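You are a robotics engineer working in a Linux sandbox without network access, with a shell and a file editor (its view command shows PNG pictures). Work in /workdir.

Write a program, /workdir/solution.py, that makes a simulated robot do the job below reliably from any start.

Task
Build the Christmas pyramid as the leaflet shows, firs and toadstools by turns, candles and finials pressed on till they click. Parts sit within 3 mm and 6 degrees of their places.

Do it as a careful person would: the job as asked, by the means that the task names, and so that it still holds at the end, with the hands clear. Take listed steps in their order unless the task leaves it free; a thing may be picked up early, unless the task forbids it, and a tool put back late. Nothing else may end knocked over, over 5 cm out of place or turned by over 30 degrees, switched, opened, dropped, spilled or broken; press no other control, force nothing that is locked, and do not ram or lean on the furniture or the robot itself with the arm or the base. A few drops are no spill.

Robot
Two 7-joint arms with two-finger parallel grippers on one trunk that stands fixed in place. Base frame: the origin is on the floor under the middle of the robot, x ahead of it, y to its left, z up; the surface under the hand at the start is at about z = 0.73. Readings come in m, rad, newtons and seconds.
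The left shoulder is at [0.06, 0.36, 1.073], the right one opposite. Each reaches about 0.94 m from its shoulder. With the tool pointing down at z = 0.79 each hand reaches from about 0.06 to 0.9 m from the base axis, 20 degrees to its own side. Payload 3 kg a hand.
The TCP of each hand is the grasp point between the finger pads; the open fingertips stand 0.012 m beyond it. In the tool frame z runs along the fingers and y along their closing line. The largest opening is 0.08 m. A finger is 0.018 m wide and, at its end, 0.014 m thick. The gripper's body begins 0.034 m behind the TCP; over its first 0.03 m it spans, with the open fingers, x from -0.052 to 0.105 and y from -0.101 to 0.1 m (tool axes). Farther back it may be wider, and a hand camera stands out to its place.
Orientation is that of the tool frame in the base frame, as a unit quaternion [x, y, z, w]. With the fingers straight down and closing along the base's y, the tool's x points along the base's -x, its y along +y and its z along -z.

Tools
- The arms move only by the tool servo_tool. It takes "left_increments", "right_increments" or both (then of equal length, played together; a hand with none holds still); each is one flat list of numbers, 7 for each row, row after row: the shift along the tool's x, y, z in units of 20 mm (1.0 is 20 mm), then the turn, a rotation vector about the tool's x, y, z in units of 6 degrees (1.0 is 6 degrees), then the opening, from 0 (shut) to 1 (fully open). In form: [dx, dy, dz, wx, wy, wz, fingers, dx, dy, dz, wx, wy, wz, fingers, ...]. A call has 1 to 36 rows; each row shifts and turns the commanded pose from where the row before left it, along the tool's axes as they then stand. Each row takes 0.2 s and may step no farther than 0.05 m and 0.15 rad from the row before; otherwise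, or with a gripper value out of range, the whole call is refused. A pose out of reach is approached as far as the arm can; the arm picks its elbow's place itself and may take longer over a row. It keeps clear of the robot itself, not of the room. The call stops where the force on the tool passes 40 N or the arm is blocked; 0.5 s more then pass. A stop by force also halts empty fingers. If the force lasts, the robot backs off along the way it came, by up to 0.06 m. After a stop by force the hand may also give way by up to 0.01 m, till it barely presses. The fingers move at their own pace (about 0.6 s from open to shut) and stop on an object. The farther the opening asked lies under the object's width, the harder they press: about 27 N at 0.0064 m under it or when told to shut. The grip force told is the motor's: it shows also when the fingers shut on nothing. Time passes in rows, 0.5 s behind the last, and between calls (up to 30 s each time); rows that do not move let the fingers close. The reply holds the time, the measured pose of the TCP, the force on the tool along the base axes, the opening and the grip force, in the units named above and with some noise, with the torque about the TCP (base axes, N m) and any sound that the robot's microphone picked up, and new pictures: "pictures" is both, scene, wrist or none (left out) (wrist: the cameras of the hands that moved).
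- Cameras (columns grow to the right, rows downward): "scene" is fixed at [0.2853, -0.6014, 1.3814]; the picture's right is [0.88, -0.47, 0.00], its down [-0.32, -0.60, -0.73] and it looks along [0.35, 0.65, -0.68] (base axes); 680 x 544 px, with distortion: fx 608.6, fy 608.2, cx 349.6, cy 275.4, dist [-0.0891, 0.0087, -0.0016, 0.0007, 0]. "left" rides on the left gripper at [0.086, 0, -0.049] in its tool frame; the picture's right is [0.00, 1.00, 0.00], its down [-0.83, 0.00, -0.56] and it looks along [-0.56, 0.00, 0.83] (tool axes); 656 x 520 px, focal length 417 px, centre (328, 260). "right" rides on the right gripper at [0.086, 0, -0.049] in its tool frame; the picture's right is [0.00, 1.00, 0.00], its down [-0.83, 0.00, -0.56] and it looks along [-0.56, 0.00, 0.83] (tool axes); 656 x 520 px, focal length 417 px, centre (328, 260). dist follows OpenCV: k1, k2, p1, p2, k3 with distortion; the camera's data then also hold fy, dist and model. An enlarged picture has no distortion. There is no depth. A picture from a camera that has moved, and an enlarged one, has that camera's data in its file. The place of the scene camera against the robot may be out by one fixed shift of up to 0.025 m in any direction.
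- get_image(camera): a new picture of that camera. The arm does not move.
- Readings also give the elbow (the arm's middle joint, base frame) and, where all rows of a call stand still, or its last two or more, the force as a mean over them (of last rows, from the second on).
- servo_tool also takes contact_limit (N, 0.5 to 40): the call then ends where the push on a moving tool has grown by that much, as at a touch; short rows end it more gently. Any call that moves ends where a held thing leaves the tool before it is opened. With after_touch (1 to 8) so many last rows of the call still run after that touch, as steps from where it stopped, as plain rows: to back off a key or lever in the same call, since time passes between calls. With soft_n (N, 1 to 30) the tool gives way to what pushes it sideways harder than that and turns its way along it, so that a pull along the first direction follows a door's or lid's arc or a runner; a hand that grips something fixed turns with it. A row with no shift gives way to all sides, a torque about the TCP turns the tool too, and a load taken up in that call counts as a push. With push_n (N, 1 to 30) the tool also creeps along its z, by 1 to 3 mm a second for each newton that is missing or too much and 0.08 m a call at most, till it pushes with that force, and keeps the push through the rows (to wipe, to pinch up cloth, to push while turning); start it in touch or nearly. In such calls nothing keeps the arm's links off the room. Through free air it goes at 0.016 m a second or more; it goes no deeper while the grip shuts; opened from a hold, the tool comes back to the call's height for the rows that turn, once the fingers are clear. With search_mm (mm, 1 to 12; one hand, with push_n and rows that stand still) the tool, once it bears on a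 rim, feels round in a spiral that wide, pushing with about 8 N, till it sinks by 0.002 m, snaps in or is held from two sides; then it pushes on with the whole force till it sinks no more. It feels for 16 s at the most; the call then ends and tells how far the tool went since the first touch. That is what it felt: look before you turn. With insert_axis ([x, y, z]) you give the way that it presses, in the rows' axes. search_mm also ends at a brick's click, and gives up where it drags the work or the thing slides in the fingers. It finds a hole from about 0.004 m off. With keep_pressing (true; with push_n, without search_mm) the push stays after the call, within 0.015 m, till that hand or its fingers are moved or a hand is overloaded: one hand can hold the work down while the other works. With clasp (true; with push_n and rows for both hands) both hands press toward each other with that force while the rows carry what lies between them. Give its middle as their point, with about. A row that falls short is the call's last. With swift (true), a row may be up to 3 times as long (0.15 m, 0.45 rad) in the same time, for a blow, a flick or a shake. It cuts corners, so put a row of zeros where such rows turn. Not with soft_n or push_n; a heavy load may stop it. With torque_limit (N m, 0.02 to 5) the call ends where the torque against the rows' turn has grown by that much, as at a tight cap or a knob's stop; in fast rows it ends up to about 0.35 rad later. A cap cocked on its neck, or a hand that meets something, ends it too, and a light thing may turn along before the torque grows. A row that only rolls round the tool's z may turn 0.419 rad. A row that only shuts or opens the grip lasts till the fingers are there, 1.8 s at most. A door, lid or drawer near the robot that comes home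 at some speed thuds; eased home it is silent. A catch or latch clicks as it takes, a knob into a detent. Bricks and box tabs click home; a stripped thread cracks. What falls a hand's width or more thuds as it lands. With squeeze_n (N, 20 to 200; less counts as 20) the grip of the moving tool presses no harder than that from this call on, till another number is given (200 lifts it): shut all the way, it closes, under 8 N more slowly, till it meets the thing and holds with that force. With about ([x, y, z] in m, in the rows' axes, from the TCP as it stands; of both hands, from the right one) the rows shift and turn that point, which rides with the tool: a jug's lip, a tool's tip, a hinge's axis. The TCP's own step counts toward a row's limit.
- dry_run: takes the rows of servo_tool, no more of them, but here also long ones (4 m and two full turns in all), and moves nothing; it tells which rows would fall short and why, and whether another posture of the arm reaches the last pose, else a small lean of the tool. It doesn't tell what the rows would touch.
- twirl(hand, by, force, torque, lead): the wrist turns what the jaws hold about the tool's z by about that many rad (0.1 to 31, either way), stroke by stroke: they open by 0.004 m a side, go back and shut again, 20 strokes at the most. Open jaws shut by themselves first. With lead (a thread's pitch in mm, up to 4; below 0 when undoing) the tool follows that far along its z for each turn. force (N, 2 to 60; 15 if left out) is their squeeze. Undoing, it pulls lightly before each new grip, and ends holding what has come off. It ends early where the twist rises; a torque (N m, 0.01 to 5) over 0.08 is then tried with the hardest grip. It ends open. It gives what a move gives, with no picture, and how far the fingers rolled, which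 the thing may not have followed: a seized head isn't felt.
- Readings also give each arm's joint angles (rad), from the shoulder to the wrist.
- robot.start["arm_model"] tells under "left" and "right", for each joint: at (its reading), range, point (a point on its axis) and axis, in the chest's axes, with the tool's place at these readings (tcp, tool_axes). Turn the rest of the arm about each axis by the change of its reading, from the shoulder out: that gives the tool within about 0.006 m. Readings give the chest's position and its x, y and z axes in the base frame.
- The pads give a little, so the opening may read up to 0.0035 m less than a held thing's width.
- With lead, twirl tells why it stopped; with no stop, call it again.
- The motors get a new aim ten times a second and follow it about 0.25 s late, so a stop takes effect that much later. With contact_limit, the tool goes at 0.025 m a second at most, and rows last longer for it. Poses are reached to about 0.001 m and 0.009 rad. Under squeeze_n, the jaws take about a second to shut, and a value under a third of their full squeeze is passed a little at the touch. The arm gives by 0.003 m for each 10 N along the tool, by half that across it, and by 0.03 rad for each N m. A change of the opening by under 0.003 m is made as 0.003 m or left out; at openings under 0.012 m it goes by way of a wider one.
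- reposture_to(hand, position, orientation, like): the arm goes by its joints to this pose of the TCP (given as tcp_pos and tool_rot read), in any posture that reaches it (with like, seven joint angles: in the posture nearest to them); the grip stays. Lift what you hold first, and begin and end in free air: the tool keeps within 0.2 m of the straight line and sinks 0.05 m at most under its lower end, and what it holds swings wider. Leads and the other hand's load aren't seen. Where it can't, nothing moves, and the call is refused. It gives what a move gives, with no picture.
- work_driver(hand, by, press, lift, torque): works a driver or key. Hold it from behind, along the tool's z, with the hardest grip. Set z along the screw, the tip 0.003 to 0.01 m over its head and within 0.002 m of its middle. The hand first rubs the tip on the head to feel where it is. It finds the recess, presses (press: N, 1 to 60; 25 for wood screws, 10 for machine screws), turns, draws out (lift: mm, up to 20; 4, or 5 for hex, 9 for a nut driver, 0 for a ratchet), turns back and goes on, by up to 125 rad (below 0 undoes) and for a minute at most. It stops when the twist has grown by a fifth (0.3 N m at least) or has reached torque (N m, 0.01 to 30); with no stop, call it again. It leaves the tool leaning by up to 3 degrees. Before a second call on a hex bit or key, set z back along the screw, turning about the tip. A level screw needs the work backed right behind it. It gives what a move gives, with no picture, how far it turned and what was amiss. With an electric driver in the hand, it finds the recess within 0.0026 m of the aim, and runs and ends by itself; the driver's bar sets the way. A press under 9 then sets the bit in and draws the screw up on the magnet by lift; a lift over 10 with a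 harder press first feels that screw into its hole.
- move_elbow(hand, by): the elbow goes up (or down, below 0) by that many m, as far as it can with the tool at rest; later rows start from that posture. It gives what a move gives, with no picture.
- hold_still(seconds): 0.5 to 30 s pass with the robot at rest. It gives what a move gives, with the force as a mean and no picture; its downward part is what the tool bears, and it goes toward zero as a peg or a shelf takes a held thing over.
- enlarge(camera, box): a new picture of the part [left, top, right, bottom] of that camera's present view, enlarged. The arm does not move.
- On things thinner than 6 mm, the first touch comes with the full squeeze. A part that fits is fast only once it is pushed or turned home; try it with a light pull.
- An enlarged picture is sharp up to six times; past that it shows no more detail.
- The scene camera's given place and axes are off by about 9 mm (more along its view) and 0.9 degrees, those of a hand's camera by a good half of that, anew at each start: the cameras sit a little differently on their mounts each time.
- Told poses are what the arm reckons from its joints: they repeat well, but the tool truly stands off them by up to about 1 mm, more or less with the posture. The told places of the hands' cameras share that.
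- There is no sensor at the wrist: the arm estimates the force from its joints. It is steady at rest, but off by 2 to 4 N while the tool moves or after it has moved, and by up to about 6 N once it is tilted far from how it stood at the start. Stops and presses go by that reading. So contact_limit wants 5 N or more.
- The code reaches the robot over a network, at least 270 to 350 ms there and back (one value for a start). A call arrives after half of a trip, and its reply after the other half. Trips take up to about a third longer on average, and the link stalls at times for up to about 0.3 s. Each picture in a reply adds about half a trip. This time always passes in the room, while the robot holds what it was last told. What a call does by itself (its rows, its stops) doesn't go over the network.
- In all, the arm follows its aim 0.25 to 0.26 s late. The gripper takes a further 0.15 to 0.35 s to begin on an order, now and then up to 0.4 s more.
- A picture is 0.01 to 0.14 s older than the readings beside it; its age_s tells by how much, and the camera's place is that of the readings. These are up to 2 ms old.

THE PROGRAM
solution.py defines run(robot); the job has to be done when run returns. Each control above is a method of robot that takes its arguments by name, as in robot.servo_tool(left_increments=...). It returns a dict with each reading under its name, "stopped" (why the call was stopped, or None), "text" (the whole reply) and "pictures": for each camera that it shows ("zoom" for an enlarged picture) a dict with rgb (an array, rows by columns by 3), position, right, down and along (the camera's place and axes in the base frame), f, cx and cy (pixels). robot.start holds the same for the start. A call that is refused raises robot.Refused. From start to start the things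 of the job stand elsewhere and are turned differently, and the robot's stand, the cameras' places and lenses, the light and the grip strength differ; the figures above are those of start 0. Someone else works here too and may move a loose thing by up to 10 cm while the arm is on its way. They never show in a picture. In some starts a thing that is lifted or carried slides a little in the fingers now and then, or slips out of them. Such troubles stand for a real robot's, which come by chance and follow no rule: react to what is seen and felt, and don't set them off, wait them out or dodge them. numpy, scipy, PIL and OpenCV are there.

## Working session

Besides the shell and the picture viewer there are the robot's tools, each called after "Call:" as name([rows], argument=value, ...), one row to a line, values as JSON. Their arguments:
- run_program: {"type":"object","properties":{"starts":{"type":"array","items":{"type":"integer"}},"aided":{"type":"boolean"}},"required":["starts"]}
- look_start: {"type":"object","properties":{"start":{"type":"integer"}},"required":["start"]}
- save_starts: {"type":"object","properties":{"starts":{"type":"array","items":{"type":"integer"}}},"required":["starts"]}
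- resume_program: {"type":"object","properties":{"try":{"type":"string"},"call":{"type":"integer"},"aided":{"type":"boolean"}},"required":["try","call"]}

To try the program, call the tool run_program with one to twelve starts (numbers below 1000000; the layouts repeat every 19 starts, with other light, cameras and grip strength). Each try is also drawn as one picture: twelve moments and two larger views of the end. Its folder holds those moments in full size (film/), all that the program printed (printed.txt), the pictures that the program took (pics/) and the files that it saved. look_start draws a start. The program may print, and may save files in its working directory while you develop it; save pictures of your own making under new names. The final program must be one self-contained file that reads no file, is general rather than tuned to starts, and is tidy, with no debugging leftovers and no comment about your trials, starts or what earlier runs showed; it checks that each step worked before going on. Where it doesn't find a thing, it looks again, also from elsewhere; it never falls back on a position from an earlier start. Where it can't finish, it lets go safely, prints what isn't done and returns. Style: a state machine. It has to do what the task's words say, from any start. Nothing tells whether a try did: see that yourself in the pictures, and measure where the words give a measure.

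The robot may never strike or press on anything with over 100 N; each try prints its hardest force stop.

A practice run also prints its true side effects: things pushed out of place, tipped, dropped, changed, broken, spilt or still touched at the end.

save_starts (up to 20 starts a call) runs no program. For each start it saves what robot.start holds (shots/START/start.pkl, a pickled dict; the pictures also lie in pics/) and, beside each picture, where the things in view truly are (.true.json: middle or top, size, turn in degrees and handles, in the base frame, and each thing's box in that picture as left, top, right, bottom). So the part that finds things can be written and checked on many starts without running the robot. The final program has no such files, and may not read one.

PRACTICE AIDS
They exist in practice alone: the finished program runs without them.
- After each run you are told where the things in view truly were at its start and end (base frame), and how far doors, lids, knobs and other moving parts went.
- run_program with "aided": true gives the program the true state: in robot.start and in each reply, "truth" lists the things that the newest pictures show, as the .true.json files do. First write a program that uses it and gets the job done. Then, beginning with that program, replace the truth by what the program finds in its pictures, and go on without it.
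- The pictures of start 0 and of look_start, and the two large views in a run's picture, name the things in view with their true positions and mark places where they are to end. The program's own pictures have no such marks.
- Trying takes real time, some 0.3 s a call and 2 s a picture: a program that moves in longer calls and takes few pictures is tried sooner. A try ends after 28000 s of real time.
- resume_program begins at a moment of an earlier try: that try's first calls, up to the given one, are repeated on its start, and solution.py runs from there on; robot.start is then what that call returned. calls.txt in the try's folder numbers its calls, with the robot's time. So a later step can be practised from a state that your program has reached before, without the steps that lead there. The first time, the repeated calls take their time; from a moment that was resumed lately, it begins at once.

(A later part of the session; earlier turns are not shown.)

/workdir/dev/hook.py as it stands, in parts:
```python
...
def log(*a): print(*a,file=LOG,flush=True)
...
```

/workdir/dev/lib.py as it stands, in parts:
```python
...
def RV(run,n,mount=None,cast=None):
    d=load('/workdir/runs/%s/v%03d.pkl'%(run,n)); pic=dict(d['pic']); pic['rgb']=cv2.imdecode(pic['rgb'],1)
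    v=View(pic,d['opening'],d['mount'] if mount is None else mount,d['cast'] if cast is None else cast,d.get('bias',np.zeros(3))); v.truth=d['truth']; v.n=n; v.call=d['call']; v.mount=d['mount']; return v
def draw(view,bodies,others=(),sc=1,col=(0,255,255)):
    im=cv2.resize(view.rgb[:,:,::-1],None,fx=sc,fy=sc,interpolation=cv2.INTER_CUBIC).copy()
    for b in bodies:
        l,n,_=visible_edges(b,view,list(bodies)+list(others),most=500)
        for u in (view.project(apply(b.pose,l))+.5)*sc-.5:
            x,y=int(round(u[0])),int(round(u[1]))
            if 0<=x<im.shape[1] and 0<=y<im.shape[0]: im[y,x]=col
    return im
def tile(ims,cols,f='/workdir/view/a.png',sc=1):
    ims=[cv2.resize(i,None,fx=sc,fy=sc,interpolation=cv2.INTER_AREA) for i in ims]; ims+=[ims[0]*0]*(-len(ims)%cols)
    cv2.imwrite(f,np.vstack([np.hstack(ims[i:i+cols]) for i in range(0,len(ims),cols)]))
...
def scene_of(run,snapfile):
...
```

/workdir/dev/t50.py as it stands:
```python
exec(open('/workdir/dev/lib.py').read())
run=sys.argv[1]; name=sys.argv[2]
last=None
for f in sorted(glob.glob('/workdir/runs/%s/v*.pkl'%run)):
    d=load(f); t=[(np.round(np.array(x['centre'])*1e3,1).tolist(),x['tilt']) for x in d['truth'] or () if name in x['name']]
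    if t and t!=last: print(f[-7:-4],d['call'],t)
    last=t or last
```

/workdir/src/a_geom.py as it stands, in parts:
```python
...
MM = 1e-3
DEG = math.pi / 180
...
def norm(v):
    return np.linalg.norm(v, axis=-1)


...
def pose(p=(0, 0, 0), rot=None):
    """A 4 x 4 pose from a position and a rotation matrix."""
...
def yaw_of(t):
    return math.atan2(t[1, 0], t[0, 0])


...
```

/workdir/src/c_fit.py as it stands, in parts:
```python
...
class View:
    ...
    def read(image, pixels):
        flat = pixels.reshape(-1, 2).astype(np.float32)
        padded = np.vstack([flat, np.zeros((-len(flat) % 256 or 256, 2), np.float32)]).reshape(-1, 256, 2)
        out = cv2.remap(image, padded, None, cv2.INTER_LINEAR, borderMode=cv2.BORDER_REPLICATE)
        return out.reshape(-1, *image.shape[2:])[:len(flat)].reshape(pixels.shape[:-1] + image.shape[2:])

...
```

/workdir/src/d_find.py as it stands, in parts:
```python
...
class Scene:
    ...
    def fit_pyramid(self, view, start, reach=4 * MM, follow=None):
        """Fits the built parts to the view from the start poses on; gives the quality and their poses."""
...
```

```bash
cd /workdir && n=$(grep -n "TROUBLE the vane wheel does not" runs/026_start320/log.txt | cut -d: -f1); sed -n "$((n-45)),$((n+130))p" runs/026_start320/log.txt | grep -v swing | cut -c1-200
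```

```text
   finial err [-0.1 -1.3  0.4] tilt 4/0 z0 161
TAMP t=640 call 256 view 89
   #257 servo r rows 23 lim 32 -> z 191.3 F [1.4, -0.3, 25.3] open 0.0  ['heard: snap']
   #258 servo r rows 8 lim None -> z 230.4 F [3.0, -0.1, 0.0] open 0.0  
CHOOSE t=649 call 258 view 90
  plan vane wheel right cost 0.2 twist 0 slot tilts 15/15 low at [-0.8  0.  38.9] open 32
APPROACH t=649 call 258 view 90
   #261 servo r rows 1 lim None -> z 108.4 F [1.6, -1.4, 0.1] open 31.8  
    confirm vane wheel v[91] score 0.71 moved [2.4 1.  0.5] 
   vane wheel err [-0.3  0.7  1. ] tilt 0/0 z0 20
LOWER t=655 call 261 view 91
   #262 servo r rows 12 lim 8 -> z 59.4 F [1.9, -0.9, 1.0] open 31.8  
GRIP t=659 call 262 view 91
   #263 servo r rows 1 lim None -> z 59.6 F [1.5, -1.1, 1.1] open 18.9  
LIFT t=660 call 263 view 91
   #264 servo r rows 6 lim None -> z 108.8 F [0.6, -1.4, -2.1] open 18.9  
CONVEY t=662 call 264 view 91
AIM t=665 call 266 view 91
   #267 servo r rows 1 lim None -> z 276.2 F [0.3, -0.3, -0.4] open 18.9  
    refit v92 q 0.62 [-0.4 -0.3 -0.2] [ 0.3 -0.5 -0.1] err [-1.7  0.3  0.6] tilt 1/0 z0 237
    refit v92 q 0.59 [ 0. -0. -0.] [-0.1 -0.  -0. ] err [-1.7  0.3  0.6] tilt 1/0 z0 237
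    sight v92 True q 0.45 [-4.  -1.1 -2.7] err [-2.2  0.4 -1.1] tilt 0/0 z0 0 tt lean [0.4 0.4] yaw -104
    lag [ 0.1 -0.1 -0.2] off [ 0.  -0.3 52.7]
   #268 servo r rows 7 lim 8 -> z 244.4 F [1.7, -0.7, 1.3] open 18.9  
    refit v93 q 0.62 [ 0.  -0.1 -0.1] [ 0.1 -0.1 -0. ] err [-0.8  1.2  0.8] tilt 0/1 z0 204
    refit v93 q 0.59 [-0.   0.1  0.1] [ 0.   0.1 -0. ] err [-0.9  1.2  0.7] tilt 0/1 z0 204
    sight v93 True q 0.47 [ 1.  -1.2 -0.1] err [-1.2 -0.7 -1.2] tilt 0/0 z0 0 tt lean [-1.5  2.9] yaw -103
    lag [-0.  -0.1  0.1] off [ 0.8 -0.8 21. ]
   cpu 5.2
INSERT t=671 call 268 view 93
    height 21.0
   #269 servo r rows 10 lim 8 -> z 225.3 F [2.6, -0.6, 5.8] open 18.9  
    height 1.9
    height 1.9
    height 1.9
RELEASE t=677 call 269 view 93
   #270 servo r rows 1 lim None -> z 225.3 F [2.9, -0.5, 1.3] open 27.6  
   #271 servo r rows 8 lim None -> z 274.4 F [0.2, -1.7, -0.9] open 27.6  
CHECK t=681 call 271 view 94
    sight v94 True q 0.56 [0.1 4.1 2.8] err [-1.1  3.4  1.6] tilt 0/0 z0 0 tt lean [0.1 1.1] yaw -119
    refit v94 q 0.39 [-2.  -1.1  1. ] [-2.4  1.9 -1. ] err [-1.   3.8  1. ] tilt 3/0 z0 186
  TROUBLE the vane wheel does not show where it was put
RECOVER t=681 call 271 view 94
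CHOOSE t=681 call 271 view 94
REVIEW t=681 call 271 view 94
   #273 servo r rows 1 lim None -> z 248.8 F [2.0, -0.8, 0.3] open 80.1  
    confirm foot v[95, 96, 97] score 0.30 moved [ 0.9 -3.7 -0.8] 
    confirm turntable v[95, 96, 97] score 0.46 moved [ 0.8 -4.2 -0.7] 
    confirm fir v[95, 96, 97] score 0.37 moved [ 4.3 -0.4 -6.8] 
    confirm toadstool v[95, 96, 97] score 0.06 moved [-5.2  1.1  6.5] 
    confirm fir v[95, 96, 97] score 0.16 moved [-8.3  0.3 11.7] 
    confirm toadstool v[95, 96, 97] score 0.28 moved [ 0.8  1.5 -3.2] 
    confirm pillar v[95, 96, 97] score 0.70 moved [ 0.8  0.1 -0.1] 
    confirm pillar v[95, 96, 97] score 0.12 moved [ 1.9  1.5 -4.8] 
    confirm candle v[95, 96, 97] score 0.83 moved [-2.   0.5 -3.1] 
    confirm candle v[95, 96, 97] score 0.01 moved [-3.   0.8 -2.2] 
    confirm candle v[95, 96, 97] score 0.71 moved [ 5.3 -0.6  0.9] 
    confirm candle v[95, 96, 97] score 0.07 moved [ 4.4 -1.1 -9.8] 
    confirm beam v[95, 96, 97] score 0.12 moved [ 2.3 -2.3  1.3] 
    confirm finial v[95, 96, 97] score 0.00 moved [0. 0. 0.] 
    forgot ['toadstool', 'candle', 'candle'] missing []
     vane wheel 0.70 [689.8  31.2 916.1] axis [ 0. -0. 10.] err [ 0.8 -0.9  0.6] tilt 0/0 z0 186
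     toadstool 0.62 [950.5 -75.4 743.1] axis [-2.9 -9.6  0.3] err [ 224.4 -145.   -60.4] tilt 89/0 z0 52
     candle 0.76 [752.   74.2 754. ] axis [ 0.4  0.1 10. ] err [ 0.3 -0.4 -2.1] tilt 2/0 z0 26
     candle 0.56 [665.8  13.5 783.8] axis [-0.8 -0.3 10. ] err [36.  24.6 27.6] tilt 5/0 z0 26
   cpu 15.9
CHOOSE t=694 call 278 view 97
  TROUBLE no way is free to move the toadstool
RECOVER t=694 call 278 view 97
CHOOSE t=694 call 278 view 97
REVIEW t=694 call 278 view 97
    confirm toadstool v[98, 99, 100] score 0.07 moved [ 4.  -0.2 -3.2] 
    forgot ['toadstool'] missing ['toadstool']
     candle 0.56 [665.8  13.5 783.8] axis [-0.8 -0.3 10. ] err [36.  24.6 27.6] tilt 5/0 z0 26
   cpu 2.2
CHOOSE t=721 call 285 view 100
SEARCH t=721 call 285 view 100
   #298 servo l rows 1 lim None -> z 265.3 F [0.2, -0.2, 1.1] open 79.8  
    confirm foot v[101, 102, 103, 104, 105, 106, 107, 108, 109, 110] score 0.45 moved [ 1.  -3.7 -1. ] 
    confirm turntable v[101, 102, 103, 104, 105, 106, 107, 108, 109, 110] score 0.76 moved [-0.1 -0.4  0.2] 
    confirm fir v[101, 102, 103, 104, 105, 106, 107, 108, 109, 110] score 0.36 moved [-2.3 -1.8 -0.8] 
    confirm pillar v[101, 102, 103, 104, 105, 106, 107, 108, 109, 110] score 0.86 moved [ 0.4 -0.6 -0.1] 
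    confirm pillar v[101, 102, 103, 104, 105, 106, 107, 108, 109, 110] score 0.77 moved [ 0.  -0.2 -0.4] 
    confirm candle v[101, 102, 103, 104, 105, 106, 107, 108, 109, 110] score 0.72 moved [ 0.4 -1.6  0.7] 
    confirm candle v[101, 102, 103, 104, 105, 106, 107, 108, 109, 110] score 0.81 moved [ 0.1 -0.8 -1.2] 
    confirm vane wheel v[101, 102, 103, 104, 105, 106, 107, 108, 109, 110] score 0.74 moved [-0.1  1.5  0.1] 
    confirm candle v[101, 102, 103, 104, 105, 106, 107, 108, 109, 110] score 0.85 moved [-0.3 -0.   0.1] 
    forgot [] missing []
     candle 0.56 [665.8  13.5 783.8] axis [-0.8 -0.3 10. ] err [36.  24.6 27.6] tilt 5/0 z0 26
     toadstool 0.89 [719.9  46.6 781.7] axis [-0.   0.8 10. ] err [-0.2 -0.7 -0.8] tilt 4/0 z0 52
   cpu 22.6
CHOOSE t=757 call 307 view 110
CHOOSE t=757 call 307 view 110
CHOOSE t=757 call 307 view 110
  plan candle left cost 2.2 twist 0 slot tilts 89/89 up at [-3.   0.  78.8] open 0
APPROACH t=757 call 307 view 110
   #308 servo l rows 1 lim None -> z 283.0 F [0.0, 0.3, 0.8] open 0.0  
   #310 servo l rows 1 lim None -> z 152.8 F [2.3, -1.4, -0.9] open 0.0  
    sight v111 True q 0.89 [-0.1 -0.9 -1.7] err [-0.3 -0.9 -1.7] tilt 0/0 z0 0 tt lean [-0.9  0.1] yaw -104
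   candle err [-0.8 -0.6 -1.8] tilt 0/0 z0 26
TAMP t=784 call 310 view 111
   #311 servo l rows 23 lim 32 -> z 104.7 F [3.1, -0.3, 2.2] open 0.0 stopped in row 23 (left hand): the force on the tool changed by as much as  
   #312 servo l rows 6 lim None -> z 152.0 F [0.1, 0.1, -0.9] open 0.0  
CHOOSE t=793 call 312 view 112
  TROUBLE no way is free to move the candle
RECOVER t=793 call 312 view 112
CHOOSE t=793 call 312 view 112
REVIEW t=793 call 312 view 112
   #317 servo l rows 1 lim None -> z 248.7 F [1.1, -1.9, 1.6] open 80.1  
    confirm foot v[113, 114, 115] score 0.53 moved [0.3 0.7 1.9] 
    confirm turntable v[113, 114, 115] score 0.80 moved [-0.  -0.6 -0.7] 
    confirm fir v[113, 114, 115] score 0.77 moved [ 0.4  1.  -0.7] 
    confirm fir v[113, 114, 115] score 0.64 moved [-0.3 -0.7  0.2] 
    confirm toadstool v[113, 114, 115] score 0.00 moved [0. 0. 0.] 
    confirm pillar v[113, 114, 115] score 0.82 moved [ 0.1 -0.6  1.1] 
    confirm candle v[113, 114, 115] score 0.81 moved [-0.9 -0.1  0.6] 
    confirm candle v[113, 114, 115] score 0.81 moved [-0.6 -0.4  0.9] 
    confirm toadstool v[113, 114, 115] score 0.70 moved [-0.7 -0.6 -0.5] 
    forgot [] missing []
     candle 0.56 [665.8  13.5 783.8] axis [-0.8 -0.3 10. ] err [36.  24.6 27.6] tilt 5/0 z0 26
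   cpu 3.2
CHOOSE t=810 call 322 view 115
  TROUBLE no way is free to move the candle
RECOVER t=810 call 322 view 115
CHOOSE t=810 call 322 view 115
REVIEW t=810 call 322 view 115
    confirm foot v[116, 117, 118] score 0.51 moved [ 0.1 -0.  -0. ] 
    confirm turntable v[116, 117, 118] score 0.81 moved [-0.1 -0.6 -0.5] 
    confirm fir v[116, 117, 118] score 0.70 moved [ 0.1  0.8 -0.4] 
    confirm fir v[116, 117, 118] score 0.66 moved [-0.2 -0.7  0. ] 
    confirm toadstool v[116, 117, 118] score 0.00 moved [0. 0. 0.] 
    confirm pillar v[116, 117, 118] score 0.84 moved [ 0.2 -0.5  0.7] 
    confirm candle v[116, 117, 118] score 0.82 moved [-0.6  0.1  0.3] 
    confirm candle v[116, 117, 118] score 0.80 moved [-1.3 -0.4  1.4] 
    confirm toadstool v[116, 117, 118] score 0.71 moved [-0.7 -0.5 -0.4] 
    forgot [] missing []
     candle 0.56 [665.8  13.5 783.8] axis [-0.8 -0.3 10. ] err [36.  24.6 27.6] tilt 5/0 z0 26
   cpu 2.7
CHOOSE t=822 call 328 view 118
  TROUBLE no way is free to move the candle
RECOVER t=822 call 328 view 118
CHOOSE t=822 call 328 view 118
REVIEW t=822 call 328 view 118
```

```bash
cd /workdir && cat dev/t68.py dev/t58.py; for r in 305 307; do n=$(grep -n "TROUBLE the fir shows" runs/026_start$r/log.txt | cut -d: -f1); sed -n "$((n-22)),$((n+25))p" runs/026_start$r/log.txt | grep -v swing | cut -c1-200; echo ======; done
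```

```text
exec(open('/workdir/dev/lib.py').read())
run=sys.argv[1]; sc,S=scene_of(run,sys.argv[2]); j,m,c,g,l,w,jw=S['hands'][S['hand']]; ims=[]
for n in sys.argv[3:]:
    v=RV(run,int(n)); B=list(sc.built)
    if l is not None: sc.things[l].pose=v.tool@g; B.append(sc.things[l])
    ims.append(draw(v,B))
tile(ims,3,sc=0.95)
exec(open('/workdir/dev/lib.py').read())
run=sys.argv[1]
tile([RV(run,int(n)).rgb[:,:,::-1] for n in sys.argv[2:]],3,sc=0.9)
AIM t=225 call 84 view 40
   #85 servo l rows 1 lim None -> z 144.4 F [-2.0, -1.9, 3.9] open 22.1  
    refit v41 q 0.93 [ 0.2  0.1 -0.2] [0.  0.3 0.2] err [-0.2  0.1 -0.9] tilt 1/1 z0 123
    sight v41 True q 0.87 [ 1.9  0.8 -1.6] err [ 0.9  0.2 -0.9] tilt 1/0 z0 0 tt lean [0.3 6.6] yaw -32
    lag [-0.2 -0.   0. ] off [-0.9 -0.2 71.7]
   #86 servo l rows 13 lim 8 -> z 83.1 F [-2.1, -1.9, 1.1] open 22.1  
    refit v42 q 0.93 [-0.  0. -0.] [ 0.  -0.1  0. ] err [-0.3  0.6 -0.5] tilt 0/0 z0 62
    sight v42 True q 0.85 [-0.7 -0.1  0.6] err [ 0.3  0.1 -0.3] tilt 1/0 z0 0 tt lean [0.6 6.5] yaw -33
    lag [ 0.3  0.4 -0.4] off [0.7 0.1 9.4]
INSERT t=230 call 86 view 42
    height 9.4
   #87 servo l rows 7 lim 8 -> z 72.3 F [-1.2, -3.2, 3.7] open 22.1  
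    height -1.4
    height -1.4
    height -1.4
RELEASE t=233 call 87 view 42
   #88 servo l rows 1 lim None -> z 72.1 F [-0.3, -2.9, 2.4] open 33.3  
   #89 servo l rows 10 lim None -> z 144.0 F [-3.8, -2.9, 0.8] open 33.3  
CHECK t=237 call 89 view 43
    sight v43 True q 0.92 [ 0.4  0.5 -0.1] err [ 0.7  0.5 -0.4] tilt 1/0 z0 0 tt lean [-5.3  4.8] yaw -32
    refit v43 q 0.77 [ 2.1 -2.7 -2.2] [ 0.5  0.7 -1.9] err [-0.3 -0.2  2.5] tilt 2/2 z0 51
  TROUBLE the fir shows 2.8 mm and 1.9 degrees off
RECOVER t=237 call 89 view 43
CHOOSE t=237 call 89 view 43
REVIEW t=237 call 89 view 43
   #92 servo l rows 1 lim None -> z 248.6 F [-1.4, -1.5, 0.9] open 79.9  
    confirm foot v[44, 45, 46] score 0.50 moved [-1.4 -0.1  0.7] 
    confirm turntable v[44, 45, 46] score 0.80 moved [-0.2  0.5  0.1] 
    confirm fir v[44, 45, 46] score 0.82 moved [-1.3  1.2  0.5] 
    confirm toadstool v[44, 45, 46] score 0.95 moved [-0.5  0.9 -1.3] 
    confirm beam v[44, 45, 46] score 0.94 moved [-0.2  0.3 -2.6] 
    confirm pillar v[44, 45, 46] score 0.93 moved [-0.3  0.2  0.4] potted
    confirm pillar v[44, 45, 46] score 0.92 moved [-0.5  0.4  0.9] potted
    confirm toadstool v[44, 45, 46] score 0.92 moved [ 0.5  2.  -2.9] 
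    confirm candle v[44, 45, 46] score 0.91 moved [ 0.4 -0.  -1.1] potted
    confirm candle v[44, 45, 46] score 0.95 moved [ 0.3 -0.6 -0.8] potted
    confirm fir v[44, 45, 46] score 0.78 moved [ 0.2 -0.2 -2.1] 
    confirm finial v[44, 45, 46] score 0.70 moved [ 0.6 -4.7 -2. ] 
    forgot [] missing []
   cpu 10.5
CHOOSE t=250 call 97 view 46
CHOOSE t=250 call 97 view 46
  plan turntable left cost 0.8 twist -225 spot tilts 0/0 low at [  0.   0. 157.] open 18
======
AIM t=213 call 75 view 38
   #76 servo l rows 1 lim None -> z 144.3 F [-0.9, -1.0, 1.3] open 22.2  
    refit v39 q 0.90 [-0.  -0.   0.1] [-0.1  0.4 -0.3] err [ 0.7 -0.2 -1.5] tilt 0/0 z0 124
    sight v39 True q 0.89 [ 0.8  0.4 -2.3] err [ 1.2 -1.2 -1.5] tilt 1/0 z0 0 tt lean [-1.2  7.8] yaw 74
    lag [ 0.1 -0.4  0.1] off [ 0.6 -0.4 71.5]
   #77 servo l rows 13 lim 8 -> z 82.3 F [0.4, -1.4, 0.8] open 22.2  
    refit v40 q 0.92 [-0.2  0.  -0. ] [-0.  -0.5 -0.1] err [-0.1  0.1 -1.6] tilt 0/0 z0 62
    sight v40 True q 0.89 [-0.6  0.   0.2] err [ 0.5 -1.1 -1.3] tilt 1/0 z0 0 tt lean [-0.7  8. ] yaw 74
    lag [0.1 0.2 0.5] off [ 0.  -0.3  9.1]
INSERT t=218 call 77 view 40
    height 9.1
   #78 servo l rows 7 lim 8 -> z 71.8 F [-0.3, -0.6, 1.7] open 22.2  
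    height -1.4
    height -1.4
    height -1.4
RELEASE t=222 call 78 view 40
   #79 servo l rows 1 lim None -> z 70.8 F [0.2, -0.2, 0.9] open 33.3  
   #80 servo l rows 10 lim None -> z 143.7 F [-1.1, -1.7, 0.9] open 33.3  
CHECK t=226 call 80 view 41
    sight v41 True q 0.92 [0.6 0.2 0.1] err [ 1.2 -0.8 -1.2] tilt 0/0 z0 0 tt lean [-6.6  3.7] yaw 74
    refit v41 q 0.73 [ 4.9 -1.5 -4.8] [ 2.8  1.1 -1.7] err [-0.5 -0.4  5.2] tilt 1/2 z0 51
  TROUBLE the fir shows 6.4 mm and 1.4 degrees off
RECOVER t=226 call 80 view 41
CHOOSE t=226 call 80 view 41
REVIEW t=226 call 80 view 41
   #83 servo l rows 1 lim None -> z 248.6 F [-0.5, -1.5, 0.3] open 79.8  
    confirm foot v[42, 43, 44] score 0.48 moved [-1.  -0.3  1.5] 
    confirm turntable v[42, 43, 44] score 0.80 moved [-0.7  0.5  0.2] 
    confirm fir v[42, 43, 44] score 0.75 moved [-1.1 -0.8  0.5] 
    confirm toadstool v[42, 43, 44] score 0.80 moved [ 0.4  1.4 -1.2] 
    confirm vane wheel v[42, 43, 44] score 0.92 moved [ 1.2 -0.7 -0.3] 
    confirm beam v[42, 43, 44] score 0.92 moved [ 0.3  0.3 -2.2] 
    confirm pillar v[42, 43, 44] score 0.92 moved [-0.4  1.2  1.2] potted
    confirm pillar v[42, 43, 44] score 0.83 moved [-0.1  1.1  0.6] potted
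    confirm candle v[42, 43, 44] score 0.91 moved [-0.5  1.2  0.8] potted
    confirm candle v[42, 43, 44] score 0.92 moved [0.3 0.5 0.4] potted
    confirm fir v[42, 43, 44] score 0.72 moved [ 1.4 -0.6 -5.1] 
    confirm finial v[42, 43, 44] score 0.82 moved [ 1.  -1.6 -2.4] 
    forgot [] missing []
   cpu 8.4
CHOOSE t=240 call 88 view 44
CHOOSE t=240 call 88 view 44
  plan turntable left cost 0.8 twist 90 spot tilts 0/0 low at [  0.   0. 157.] open 18
======
```

```bash
cd /workdir && export OMP_NUM_THREADS=1 OPENBLAS_NUM_THREADS=1 && python3 dev/t68.py 026_start320 s271_check 92 93 94 95 96 97
```

```text
(no output)
```

View /workdir/view/a.png

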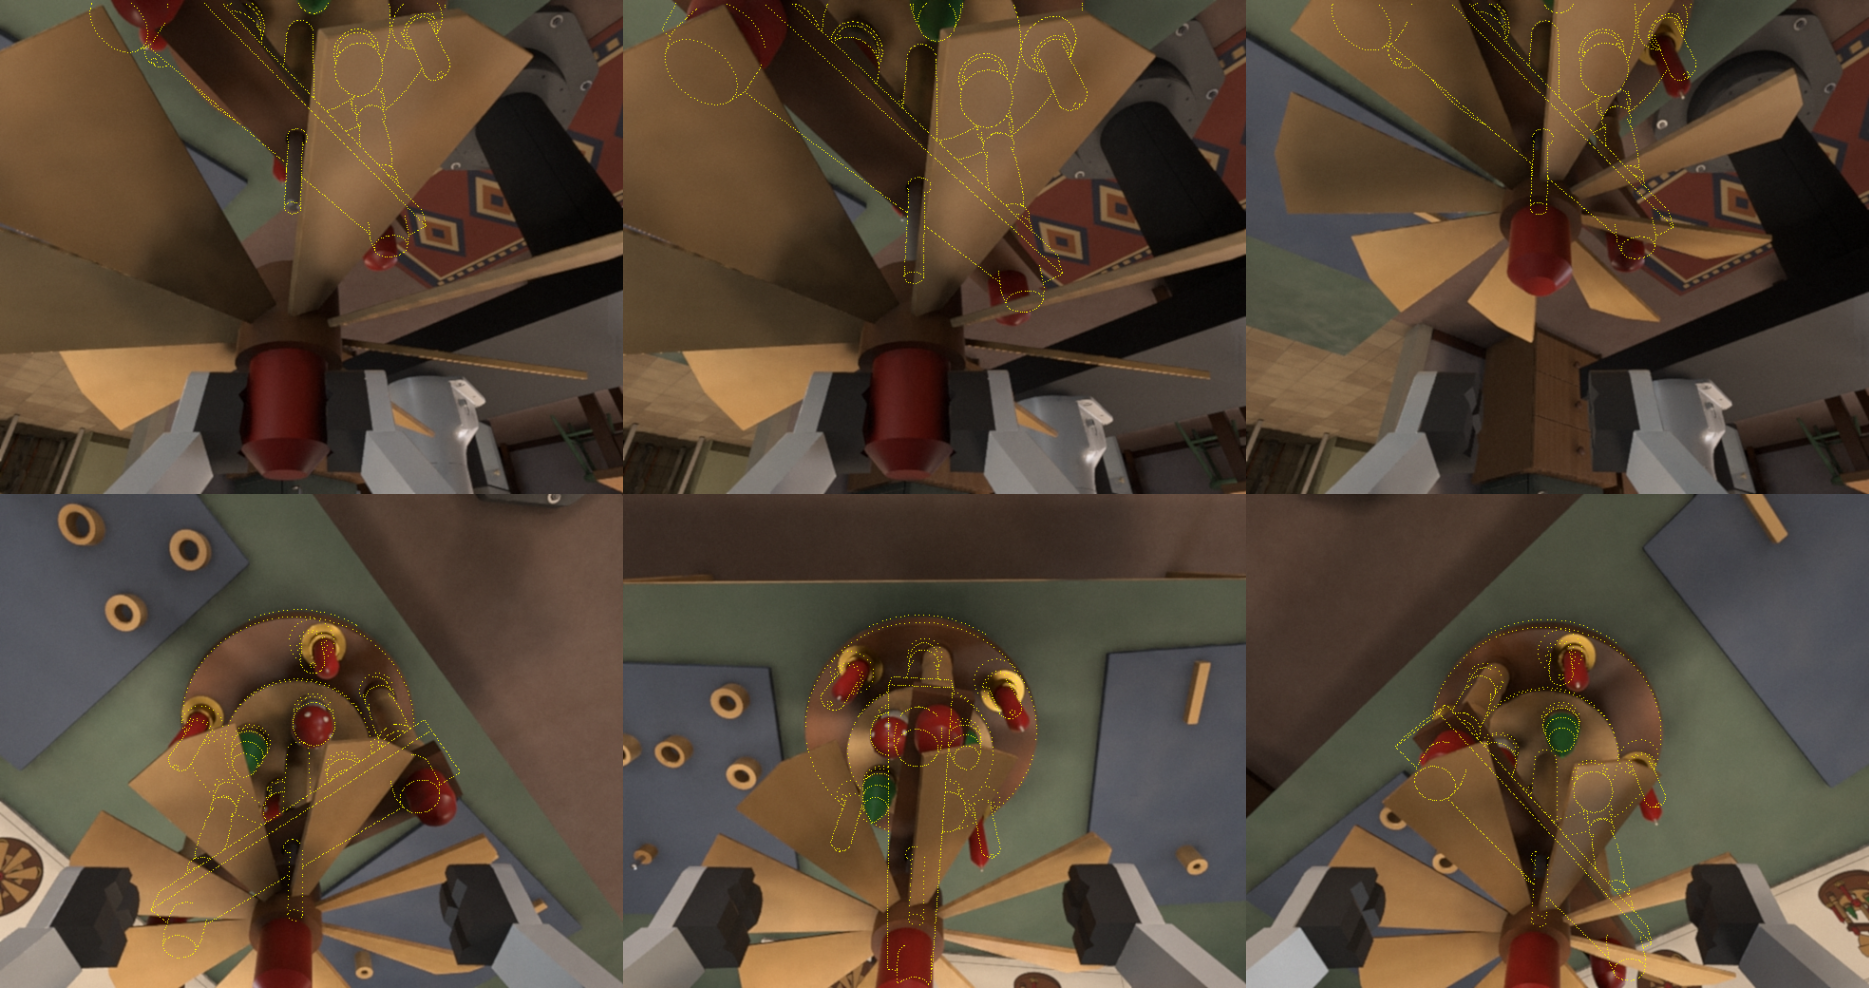

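```bash
cd /workdir && export OMP_NUM_THREADS=1 OPENBLAS_NUM_THREADS=1 && cat dev/t73.py; cat > /tmp/st.py <<'EOF'
import re,glob,collections,numpy as np
Q=collections.defaultdict(list)
for f in sorted(glob.glob('/workdir/runs/02[2-6]_*/log.txt')):
    kind=state=None; row=[]
    for l in open(f):
        if l.startswith('  plan'): kind=l.split()[1]
        m=re.match(r'([A-Z_]+) t=',l)
        if m: state=m.group(1)
        m=re.match(r'    sight v(\d+) (\w+) q ([\d.]+) \[(.*?)\] (?:err \[(.*?)\])?',l)
        if m:
            e=np.array(m.group(5).split(),float) if m.group(5) else np.zeros(3)
            Q[kind,state].append(float(m.group(3)))
            if kind=='vane': row.append('%s%s %.1f'%(state[0],m.group(3),np.linalg.norm(e)))
        m=re.match(r'    refit v(\d+) q ([\d.]+)',l)
        if m and kind=='vane' and state=='CHECK': row.append('refit '+m.group(2))
    print(f.split('/')[-2],' | '.join(row))
for k,v in sorted(Q.items()): print(k,len(v),np.round(np.percentile(v,(0,2,10,50)),2))
EOF
python3 /tmp/st.py
```

```text
exec(open('/workdir/dev/lib.py').read())
rng=np.random.default_rng(0); res=[]
for run,call,ns,w in load('/tmp/fin_cases.pkl'):
    if run<'018' or not ns: continue
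    sc,S=scene_of(run,'s%03d_aim'%call); j,m,c,g,l,w_,jw=S['hands'][S['hand']]; v=RV(run,ns[0]); sc.things[l].pose=v.tool@g
    p0=[t.pose for t in sc.built]; QS=[]; fp=sc.fit_pyramid
    def f2(*a):
        x=fp(*a); QS.append(x[0]); return x
    sc.fit_pyramid=f2; sc.sight(v); q0=max(QS); ref=np.array([s.pose[:3,3] for s in sc.slots(FINIAL)])
    k=np.argmin(norm(ref-v.tool[:3,3])); out=[]
    for _ in range(2):
        sc.restore(p0); d=rng.uniform(-3,3,3)*MM; v.pose=shifted(v.pose,d); QS.clear(); sc.sight(v)
        e=norm(sc.slots(FINIAL)[k].pose[:3,3]-d-ref[k])*1e3; v.pose=shifted(v.pose,-d); out.append((round(max(QS),2),round(e,1))); res.append(e)
    if q0<0.85 or max(o[1] for o in out)>1: print(run,w,'q %.2f'%q0,np.array(out).ravel())
print(len(res),np.percentile(res,[50,90,100]))
022_start196 
022_start199 
022_start202 
022_start203 
022_start204 A0.82 0.7 | A0.87 0.9 | C0.83 1.7 | refit 0.76
022_start205 
022_start206 A0.94 0.8 | A0.96 0.7 | C0.88 1.0 | refit 0.72
022_start207 
022_start208 A0.82 0.9 | A0.86 0.9 | C0.79 1.1 | refit 0.78
022_start209 
022_start210 
022_start211 A0.87 1.9 | A0.89 1.8 | C0.84 2.1 | refit 0.76
023_start196 A0.93 1.5 | A0.88 0.9 | C0.89 1.5 | refit 0.71
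023_start199 A0.90 1.0 | A0.87 1.1 | C0.91 0.9 | refit 0.70
023_start202 A0.83 2.1 | A0.91 1.9 | C0.86 1.7 | refit 0.73
023_start203 A0.89 0.4 | A0.90 0.8 | C0.87 0.7 | refit 0.78
023_start209 A0.88 0.5 | A0.90 0.7 | C0.87 1.4 | refit 0.77
023_start210 A0.90 1.4 | A0.90 1.7 | C0.85 1.5 | refit 0.72
024_start212 A0.89 1.5 | A0.93 1.3 | C0.88 1.0 | refit 0.77
024_start213 A0.96 2.1 | A0.93 2.5 | C0.90 1.8 | refit 0.67
024_start214 A0.87 1.0 | A0.90 1.2 | C0.84 1.2 | refit 0.73
024_start216 A0.89 1.1 | A0.90 0.9 | C0.84 0.6 | refit 0.76
024_start217 A0.91 0.4 | A0.92 0.9 | C0.90 0.9 | refit 0.74
024_start219 
025_start105 A0.80 1.3 | A0.74 1.3 | C0.86 1.3 | refit 0.70
025_start205 A0.85 1.9 | A0.88 1.4 | C0.85 1.1 | refit 0.78
025_start207 A0.92 0.9 | A0.92 1.2 | C0.90 1.1 | refit 0.75
025_start208 A0.85 0.6 | A0.83 0.6 | C0.80 0.7 | refit 0.78
025_start219 A0.90 1.1 | A0.93 1.6 | C0.89 1.0 | refit 0.68
025_start49 A0.87 1.0 | A0.93 0.9 | C0.89 0.9 | refit 0.72
026_start304 A0.90 1.9 | A0.88 1.7 | C0.81 2.0 | refit 0.72
026_start305 A0.89 0.9 | A0.91 0.6 | C0.87 0.9 | refit 0.75
026_start306 A0.92 1.4 | A0.93 1.2 | C0.85 0.8 | refit 0.74
026_start307 A0.86 0.7 | A0.88 0.8 | A0.88 0.9 | C0.77 1.0 | refit 0.75
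026_start318 A0.87 1.4 | A0.88 1.5 | A0.87 1.3 | A0.88 1.6 | A0.87 1.5 | A0.87 1.6 | A0.88 1.5 | A0.88 1.6 | C0.83 1.9 | refit 0.80
026_start320 A0.45 2.5 | A0.47 1.8 | C0.56 3.9 | refit 0.39
('beam', 'AIM') 89 [0.81 0.82 0.84 0.88]
('beam', 'CHECK') 29 [0.79 0.79 0.79 0.86]
('candle', 'AIM') 264 [0.76 0.82 0.87 0.91]
('candle', 'APPROACH') 1 [0.89 0.89 0.89 0.89]
('candle', 'CHECK') 116 [0.82 0.84 0.87 0.91]
('finial', 'AIM') 114 [0.48 0.6  0.89 0.93]
('finial', 'APPROACH') 8 [0.71 0.73 0.82 0.88]
('finial', 'CHECK') 55 [0.85 0.88 0.9  0.93]
('fir', 'AIM') 118 [0.8  0.81 0.85 0.88]
('fir', 'CHECK') 59 [0.83 0.85 0.86 0.89]
('pillar', 'AIM') 116 [0.74 0.81 0.83 0.9 ]
('pillar', 'CHECK') 58 [0.82 0.82 0.86 0.9 ]
('toadstool', 'AIM') 128 [0.45 0.79 0.81 0.88]
('toadstool', 'CHECK') 58 [0.8  0.8  0.85 0.89]
('turntable', 'AIM') 60 [0.77 0.77 0.81 0.85]
('turntable', 'APPROACH') 32 [0.81 0.82 0.83 0.86]
('turntable', 'CHECK') 30 [0.82 0.83 0.83 0.86]
('turntable', 'TWIST') 30 [0.76 0.78 0.82 0.86]
('vane', 'AIM') 61 [0.45 0.52 0.83 0.88]
('vane', 'CHECK') 27 [0.56 0.67 0.8  0.86]
```

```bash
cd /workdir && n=$(grep -n "TROUBLE the vane wheel does not" runs/026_start320/log.txt | cut -d: -f1); sed -n "$((n-135)),$((n-40))p" runs/026_start320/log.txt | grep -v "swing\|height\|lim None" | cut -c1-200; python3 dev/t50.py 026_start320 "pyramid foot" | tail -12; grep -n "q 0.[3-6]" runs/02[2-6]*/log.txt | grep sight | cut -c1-170
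```

```text
LIFT t=576 call 228 view 81
CONVEY t=578 call 229 view 81
AIM t=582 call 230 view 81
    refit v82 q 0.93 [ 0.7 -0.5 -0.1] [-0.9 -3.   1.1] err [ 1.9 -0.3  0.3] tilt 3/4 z0 207
    sight v82 True q 0.90 [ 1.2 -0.8  1.2] err [ 0.2 -0.7  0.6] tilt 0/0 z0 0 tt lean [1.6 0.7] yaw -104
    lag [-0.2  0.1 -0.1] off [-2.2  0.4 48.1]
   #232 servo r rows 7 lim 8 -> z 195.2 F [0.8, -0.1, 2.3] open 17.8  
    refit v83 q 0.91 [ 0.2 -0.1 -0.1] [-0.1  0.   0.1] err [1.1 0.3 1. ] tilt 0/1 z0 176
    sight v83 True q 0.90 [-0.1  0.3  0.1] err [ 0.1 -0.3  0.7] tilt 0/0 z0 0 tt lean [1.6 1. ] yaw -104
    lag [ 0.  -0.3  0.1] off [-0.3 -0.1 15.7]
   cpu 2.3
INSERT t=587 call 232 view 83
   #233 servo r rows 9 lim 8 -> z 180.4 F [1.4, -0.8, 6.0] open 17.8  
PRESS t=591 call 233 view 83
   #234 servo r rows 6 lim 26.0 -> z 179.0 F [1.1, -2.1, 15.9] open 17.8  ['heard: snap']
RELEASE t=593 call 234 view 83
CHECK t=599 call 237 view 84
    sight v84 True q 0.90 [ 0.1 -0.1  0.1] err [ 0.1 -0.4  0.8] tilt 0/0 z0 0 tt lean [1.6 0.7] yaw -104
    refit v84 q 0.92 [-0.7  0.4  0.7] [-0.3 -0.2 -0.8] err [1.3 0.9 0.3] tilt 0/0 z0 160
   finial err [1.3 0.9 0.3] tilt 0/0 z0 160
   off slot [ 0.9  0.7 -0.1]
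CHOOSE t=599 call 237 view 84
  plan finial right cost 3.0 twist 0 slot tilts 16/75 low at [-8.4  0.  14.3] open 31
APPROACH t=599 call 237 view 84
    confirm finial v[85] score 0.85 moved [ 0.   0.8 -2.6] 
   finial err [ 0.4 -0.5 -1. ] tilt 90/90 z0 -1
LOWER t=605 call 240 view 85
   #241 servo r rows 12 lim 8 -> z 16.1 F [1.5, -0.8, 1.1] open 30.8  
GRIP t=609 call 241 view 85
LIFT t=610 call 242 view 85
CONVEY t=613 call 243 view 85
AIM t=617 call 245 view 85
    refit v86 q 0.90 [-0.1 -0.2 -0.2] [ 0.  -0.5  0.2] err [-0.4  0.3  1.7] tilt 0/0 z0 210
    sight v86 True q 0.96 [-0.3  0.6  0.4] err [-0.2  0.2  1.2] tilt 0/0 z0 0 tt lean [-0.3 -0. ] yaw -104
    lag [-0.1 -0.3 -0.4] off [-0.1 -0.5 50. ]
   #247 servo r rows 8 lim 8 -> z 191.7 F [1.7, -1.1, -1.3] open 17.8  
    refit v87 q 0.90 [ 0.  0. -0.] [ 0.  0. -0.] err [0.4 0.2 1. ] tilt 0/0 z0 176
    sight v87 True q 0.90 [ 0.2 -0.1  0. ] err [0.  0.1 1.2] tilt 0/0 z0 0 tt lean [-0.3  0. ] yaw -111
    lag [ 0.5 -0.3 -0.3] off [-0.4  0.5 16.3]
INSERT t=621 call 247 view 87
   #248 servo r rows 9 lim 8 -> z 177.0 F [2.3, 0.1, 5.1] open 17.8  
PRESS t=625 call 248 view 87
   #249 servo r rows 6 lim 26.9 -> z 173.4 F [1.3, -0.4, 14.9] open 17.8  
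   #250 servo r rows 8 lim 17.1 -> z 171.3 F [0.2, -1.9, 29.4] open 17.8  
RELEASE t=629 call 250 view 87
CHECK t=635 call 253 view 88
    sight v88 True q 0.93 [-0.3 -0.4 -0.3] err [-0.3 -0.2  1. ] tilt 0/0 z0 0 tt lean [-0.1  0.3] yaw -111
    refit v88 q 0.92 [-1.3 -1.1 -0.7] [-6.1 -0.1 -1.6] err [-0.2 -0.2  1. ] tilt 0/0 z0 161
   finial err [-0.2 -0.2  1. ] tilt 0/0 z0 161
   off slot [ 0.1 -0.2  1.4]
CHOOSE t=635 call 253 view 88
  plan finial right cost 0.3 twist 0 slot tilts 90/90 low at [-3.   0.  31.8] open 0
APPROACH t=635 call 253 view 88
    sight v89 True q 0.71 [2.  1.8 0.6] err [1.5 1.4 1.6] tilt 1/0 z0 0 tt lean [-2.6 -1.4] yaw -104
   finial err [-0.1 -1.3  0.4] tilt 4/0 z0 161
TAMP t=640 call 256 view 89
   #257 servo r rows 23 lim 32 -> z 191.3 F [1.4, -0.3, 25.3] open 0.0  ['heard: snap']
CHOOSE t=649 call 258 view 90
  plan vane wheel right cost 0.2 twist 0 slot tilts 15/15 low at [-0.8  0.  38.9] open 32
003 3 [([811.0, 41.0, 752.0], 0)]
024 30 [([691.0, 31.0, 800.0], 0)]
025 33 [([690.0, 31.0, 752.0], 0)]
039 77 [([690.0, 32.0, 752.0], 0)]
runs/022_start205/log.txt:322:    sight v59 True q 0.45 [-0.3 -0.9 -1.7] err [ 0.2 -1.1 -0. ] tilt 1/0 z0 0 tt lean [ 0.8 -0.4] yaw 75
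runs/022_start205/log.txt:671:    sight v91 True q 0.52 [-2.9 -0.7  0.4] err [-1.9 -1.7  1.2] tilt 1/0 z0 0 tt lean [ 3.1 -1.1] yaw 85
runs/022_start205/log.txt:675:    sight v92 True q 0.52 [-1.4  2.2  2. ] err [-3.3  0.6  3.2] tilt 0/0 z0 0 tt lean [ 2.7 -1.1] yaw 68
runs/022_start205/log.txt:681:    sight v93 True q 0.48 [-0.7  0.7 -1.7] err [-4.1  1.4  1.6] tilt 0/0 z0 0 tt lean [ 1.3 -0.3] yaw 67
runs/026_start320/log.txt:758:    sight v92 True q 0.45 [-4.  -1.1 -2.7] err [-2.2  0.4 -1.1] tilt 0/0 z0 0 tt lean [0.4 0.4] yaw -104
runs/026_start320/log.txt:763:    sight v93 True q 0.47 [ 1.  -1.2 -0.1] err [-1.2 -0.7 -1.2] tilt 0/0 z0 0 tt lean [-1.5  2.9] yaw -103
runs/026_start320/log.txt:776:    sight v94 True q 0.56 [0.1 4.1 2.8] err [-1.1  3.4  1.6] tilt 0/0 z0 0 tt lean [0.1 1.1] yaw -119
```

```bash
cd /workdir && export OMP_NUM_THREADS=1 OPENBLAS_NUM_THREADS=1 && ls runs/026_start320 | grep "^s2[56]" | tr '\n' ' '; cat > dev/t75.py <<'EOF'
exec(open('/workdir/dev/lib.py').read())
run='026_start320'; ims=[]
for snap,n in (('s253_approach',89),('s256_tamp',89),('s256_tamp',90),('s266_aim',92)):
    sc,S=scene_of(run,snap); v=RV(run,n); ims.append(draw(v,sc.built)); f=sc.built[0]
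    print(snap,'yaw %.1f'%(yaw_of(f.pose)/DEG),f.pose[:3,3]*1e3,[t['yaw'] for t in v.truth if 'foot' in t['name']])
    if n==89 and 'appr' in snap:
        p0=[t.pose for t in sc.built]
        for det in ((),(3*MM,sc.follow_shift),(9*MM,)):
            q,p=sc.fit_pyramid(v,p0,*det); print('  ',round(q,2),'yaw %.1f'%(yaw_of(p[0])/DEG),p[0][:3,3]*1e3)
tile(ims,2,sc=1)
EOF
python3 dev/t75.py
```

```text
s250_release.pkl s253_approach.pkl s253_check.pkl s253_choose.pkl s256_tamp.pkl s258_approach.pkl s258_choose.pkl s261_lower.pkl s262_grip.pkl s263_lift.pkl s264_convey.pkl s266_aim.pkl s268_insert.pkl s269_release.pkl s253_approach yaw -10.1 [689.7  31.8 731. ] [170.0]
   0.71 yaw -4.0 [691.8  33.6 731.6]
   0.64 yaw -11.6 [692.1  41.3 732.3]
   0.7 yaw -4.9 [691.5  33.5 731.6]
s256_tamp yaw -4.0 [691.8  33.6 731.6] [170.0]
s256_tamp yaw -4.0 [691.8  33.6 731.6] [170.0]
s266_aim yaw -4.0 [691.8  33.6 731.6] [170.0]
```

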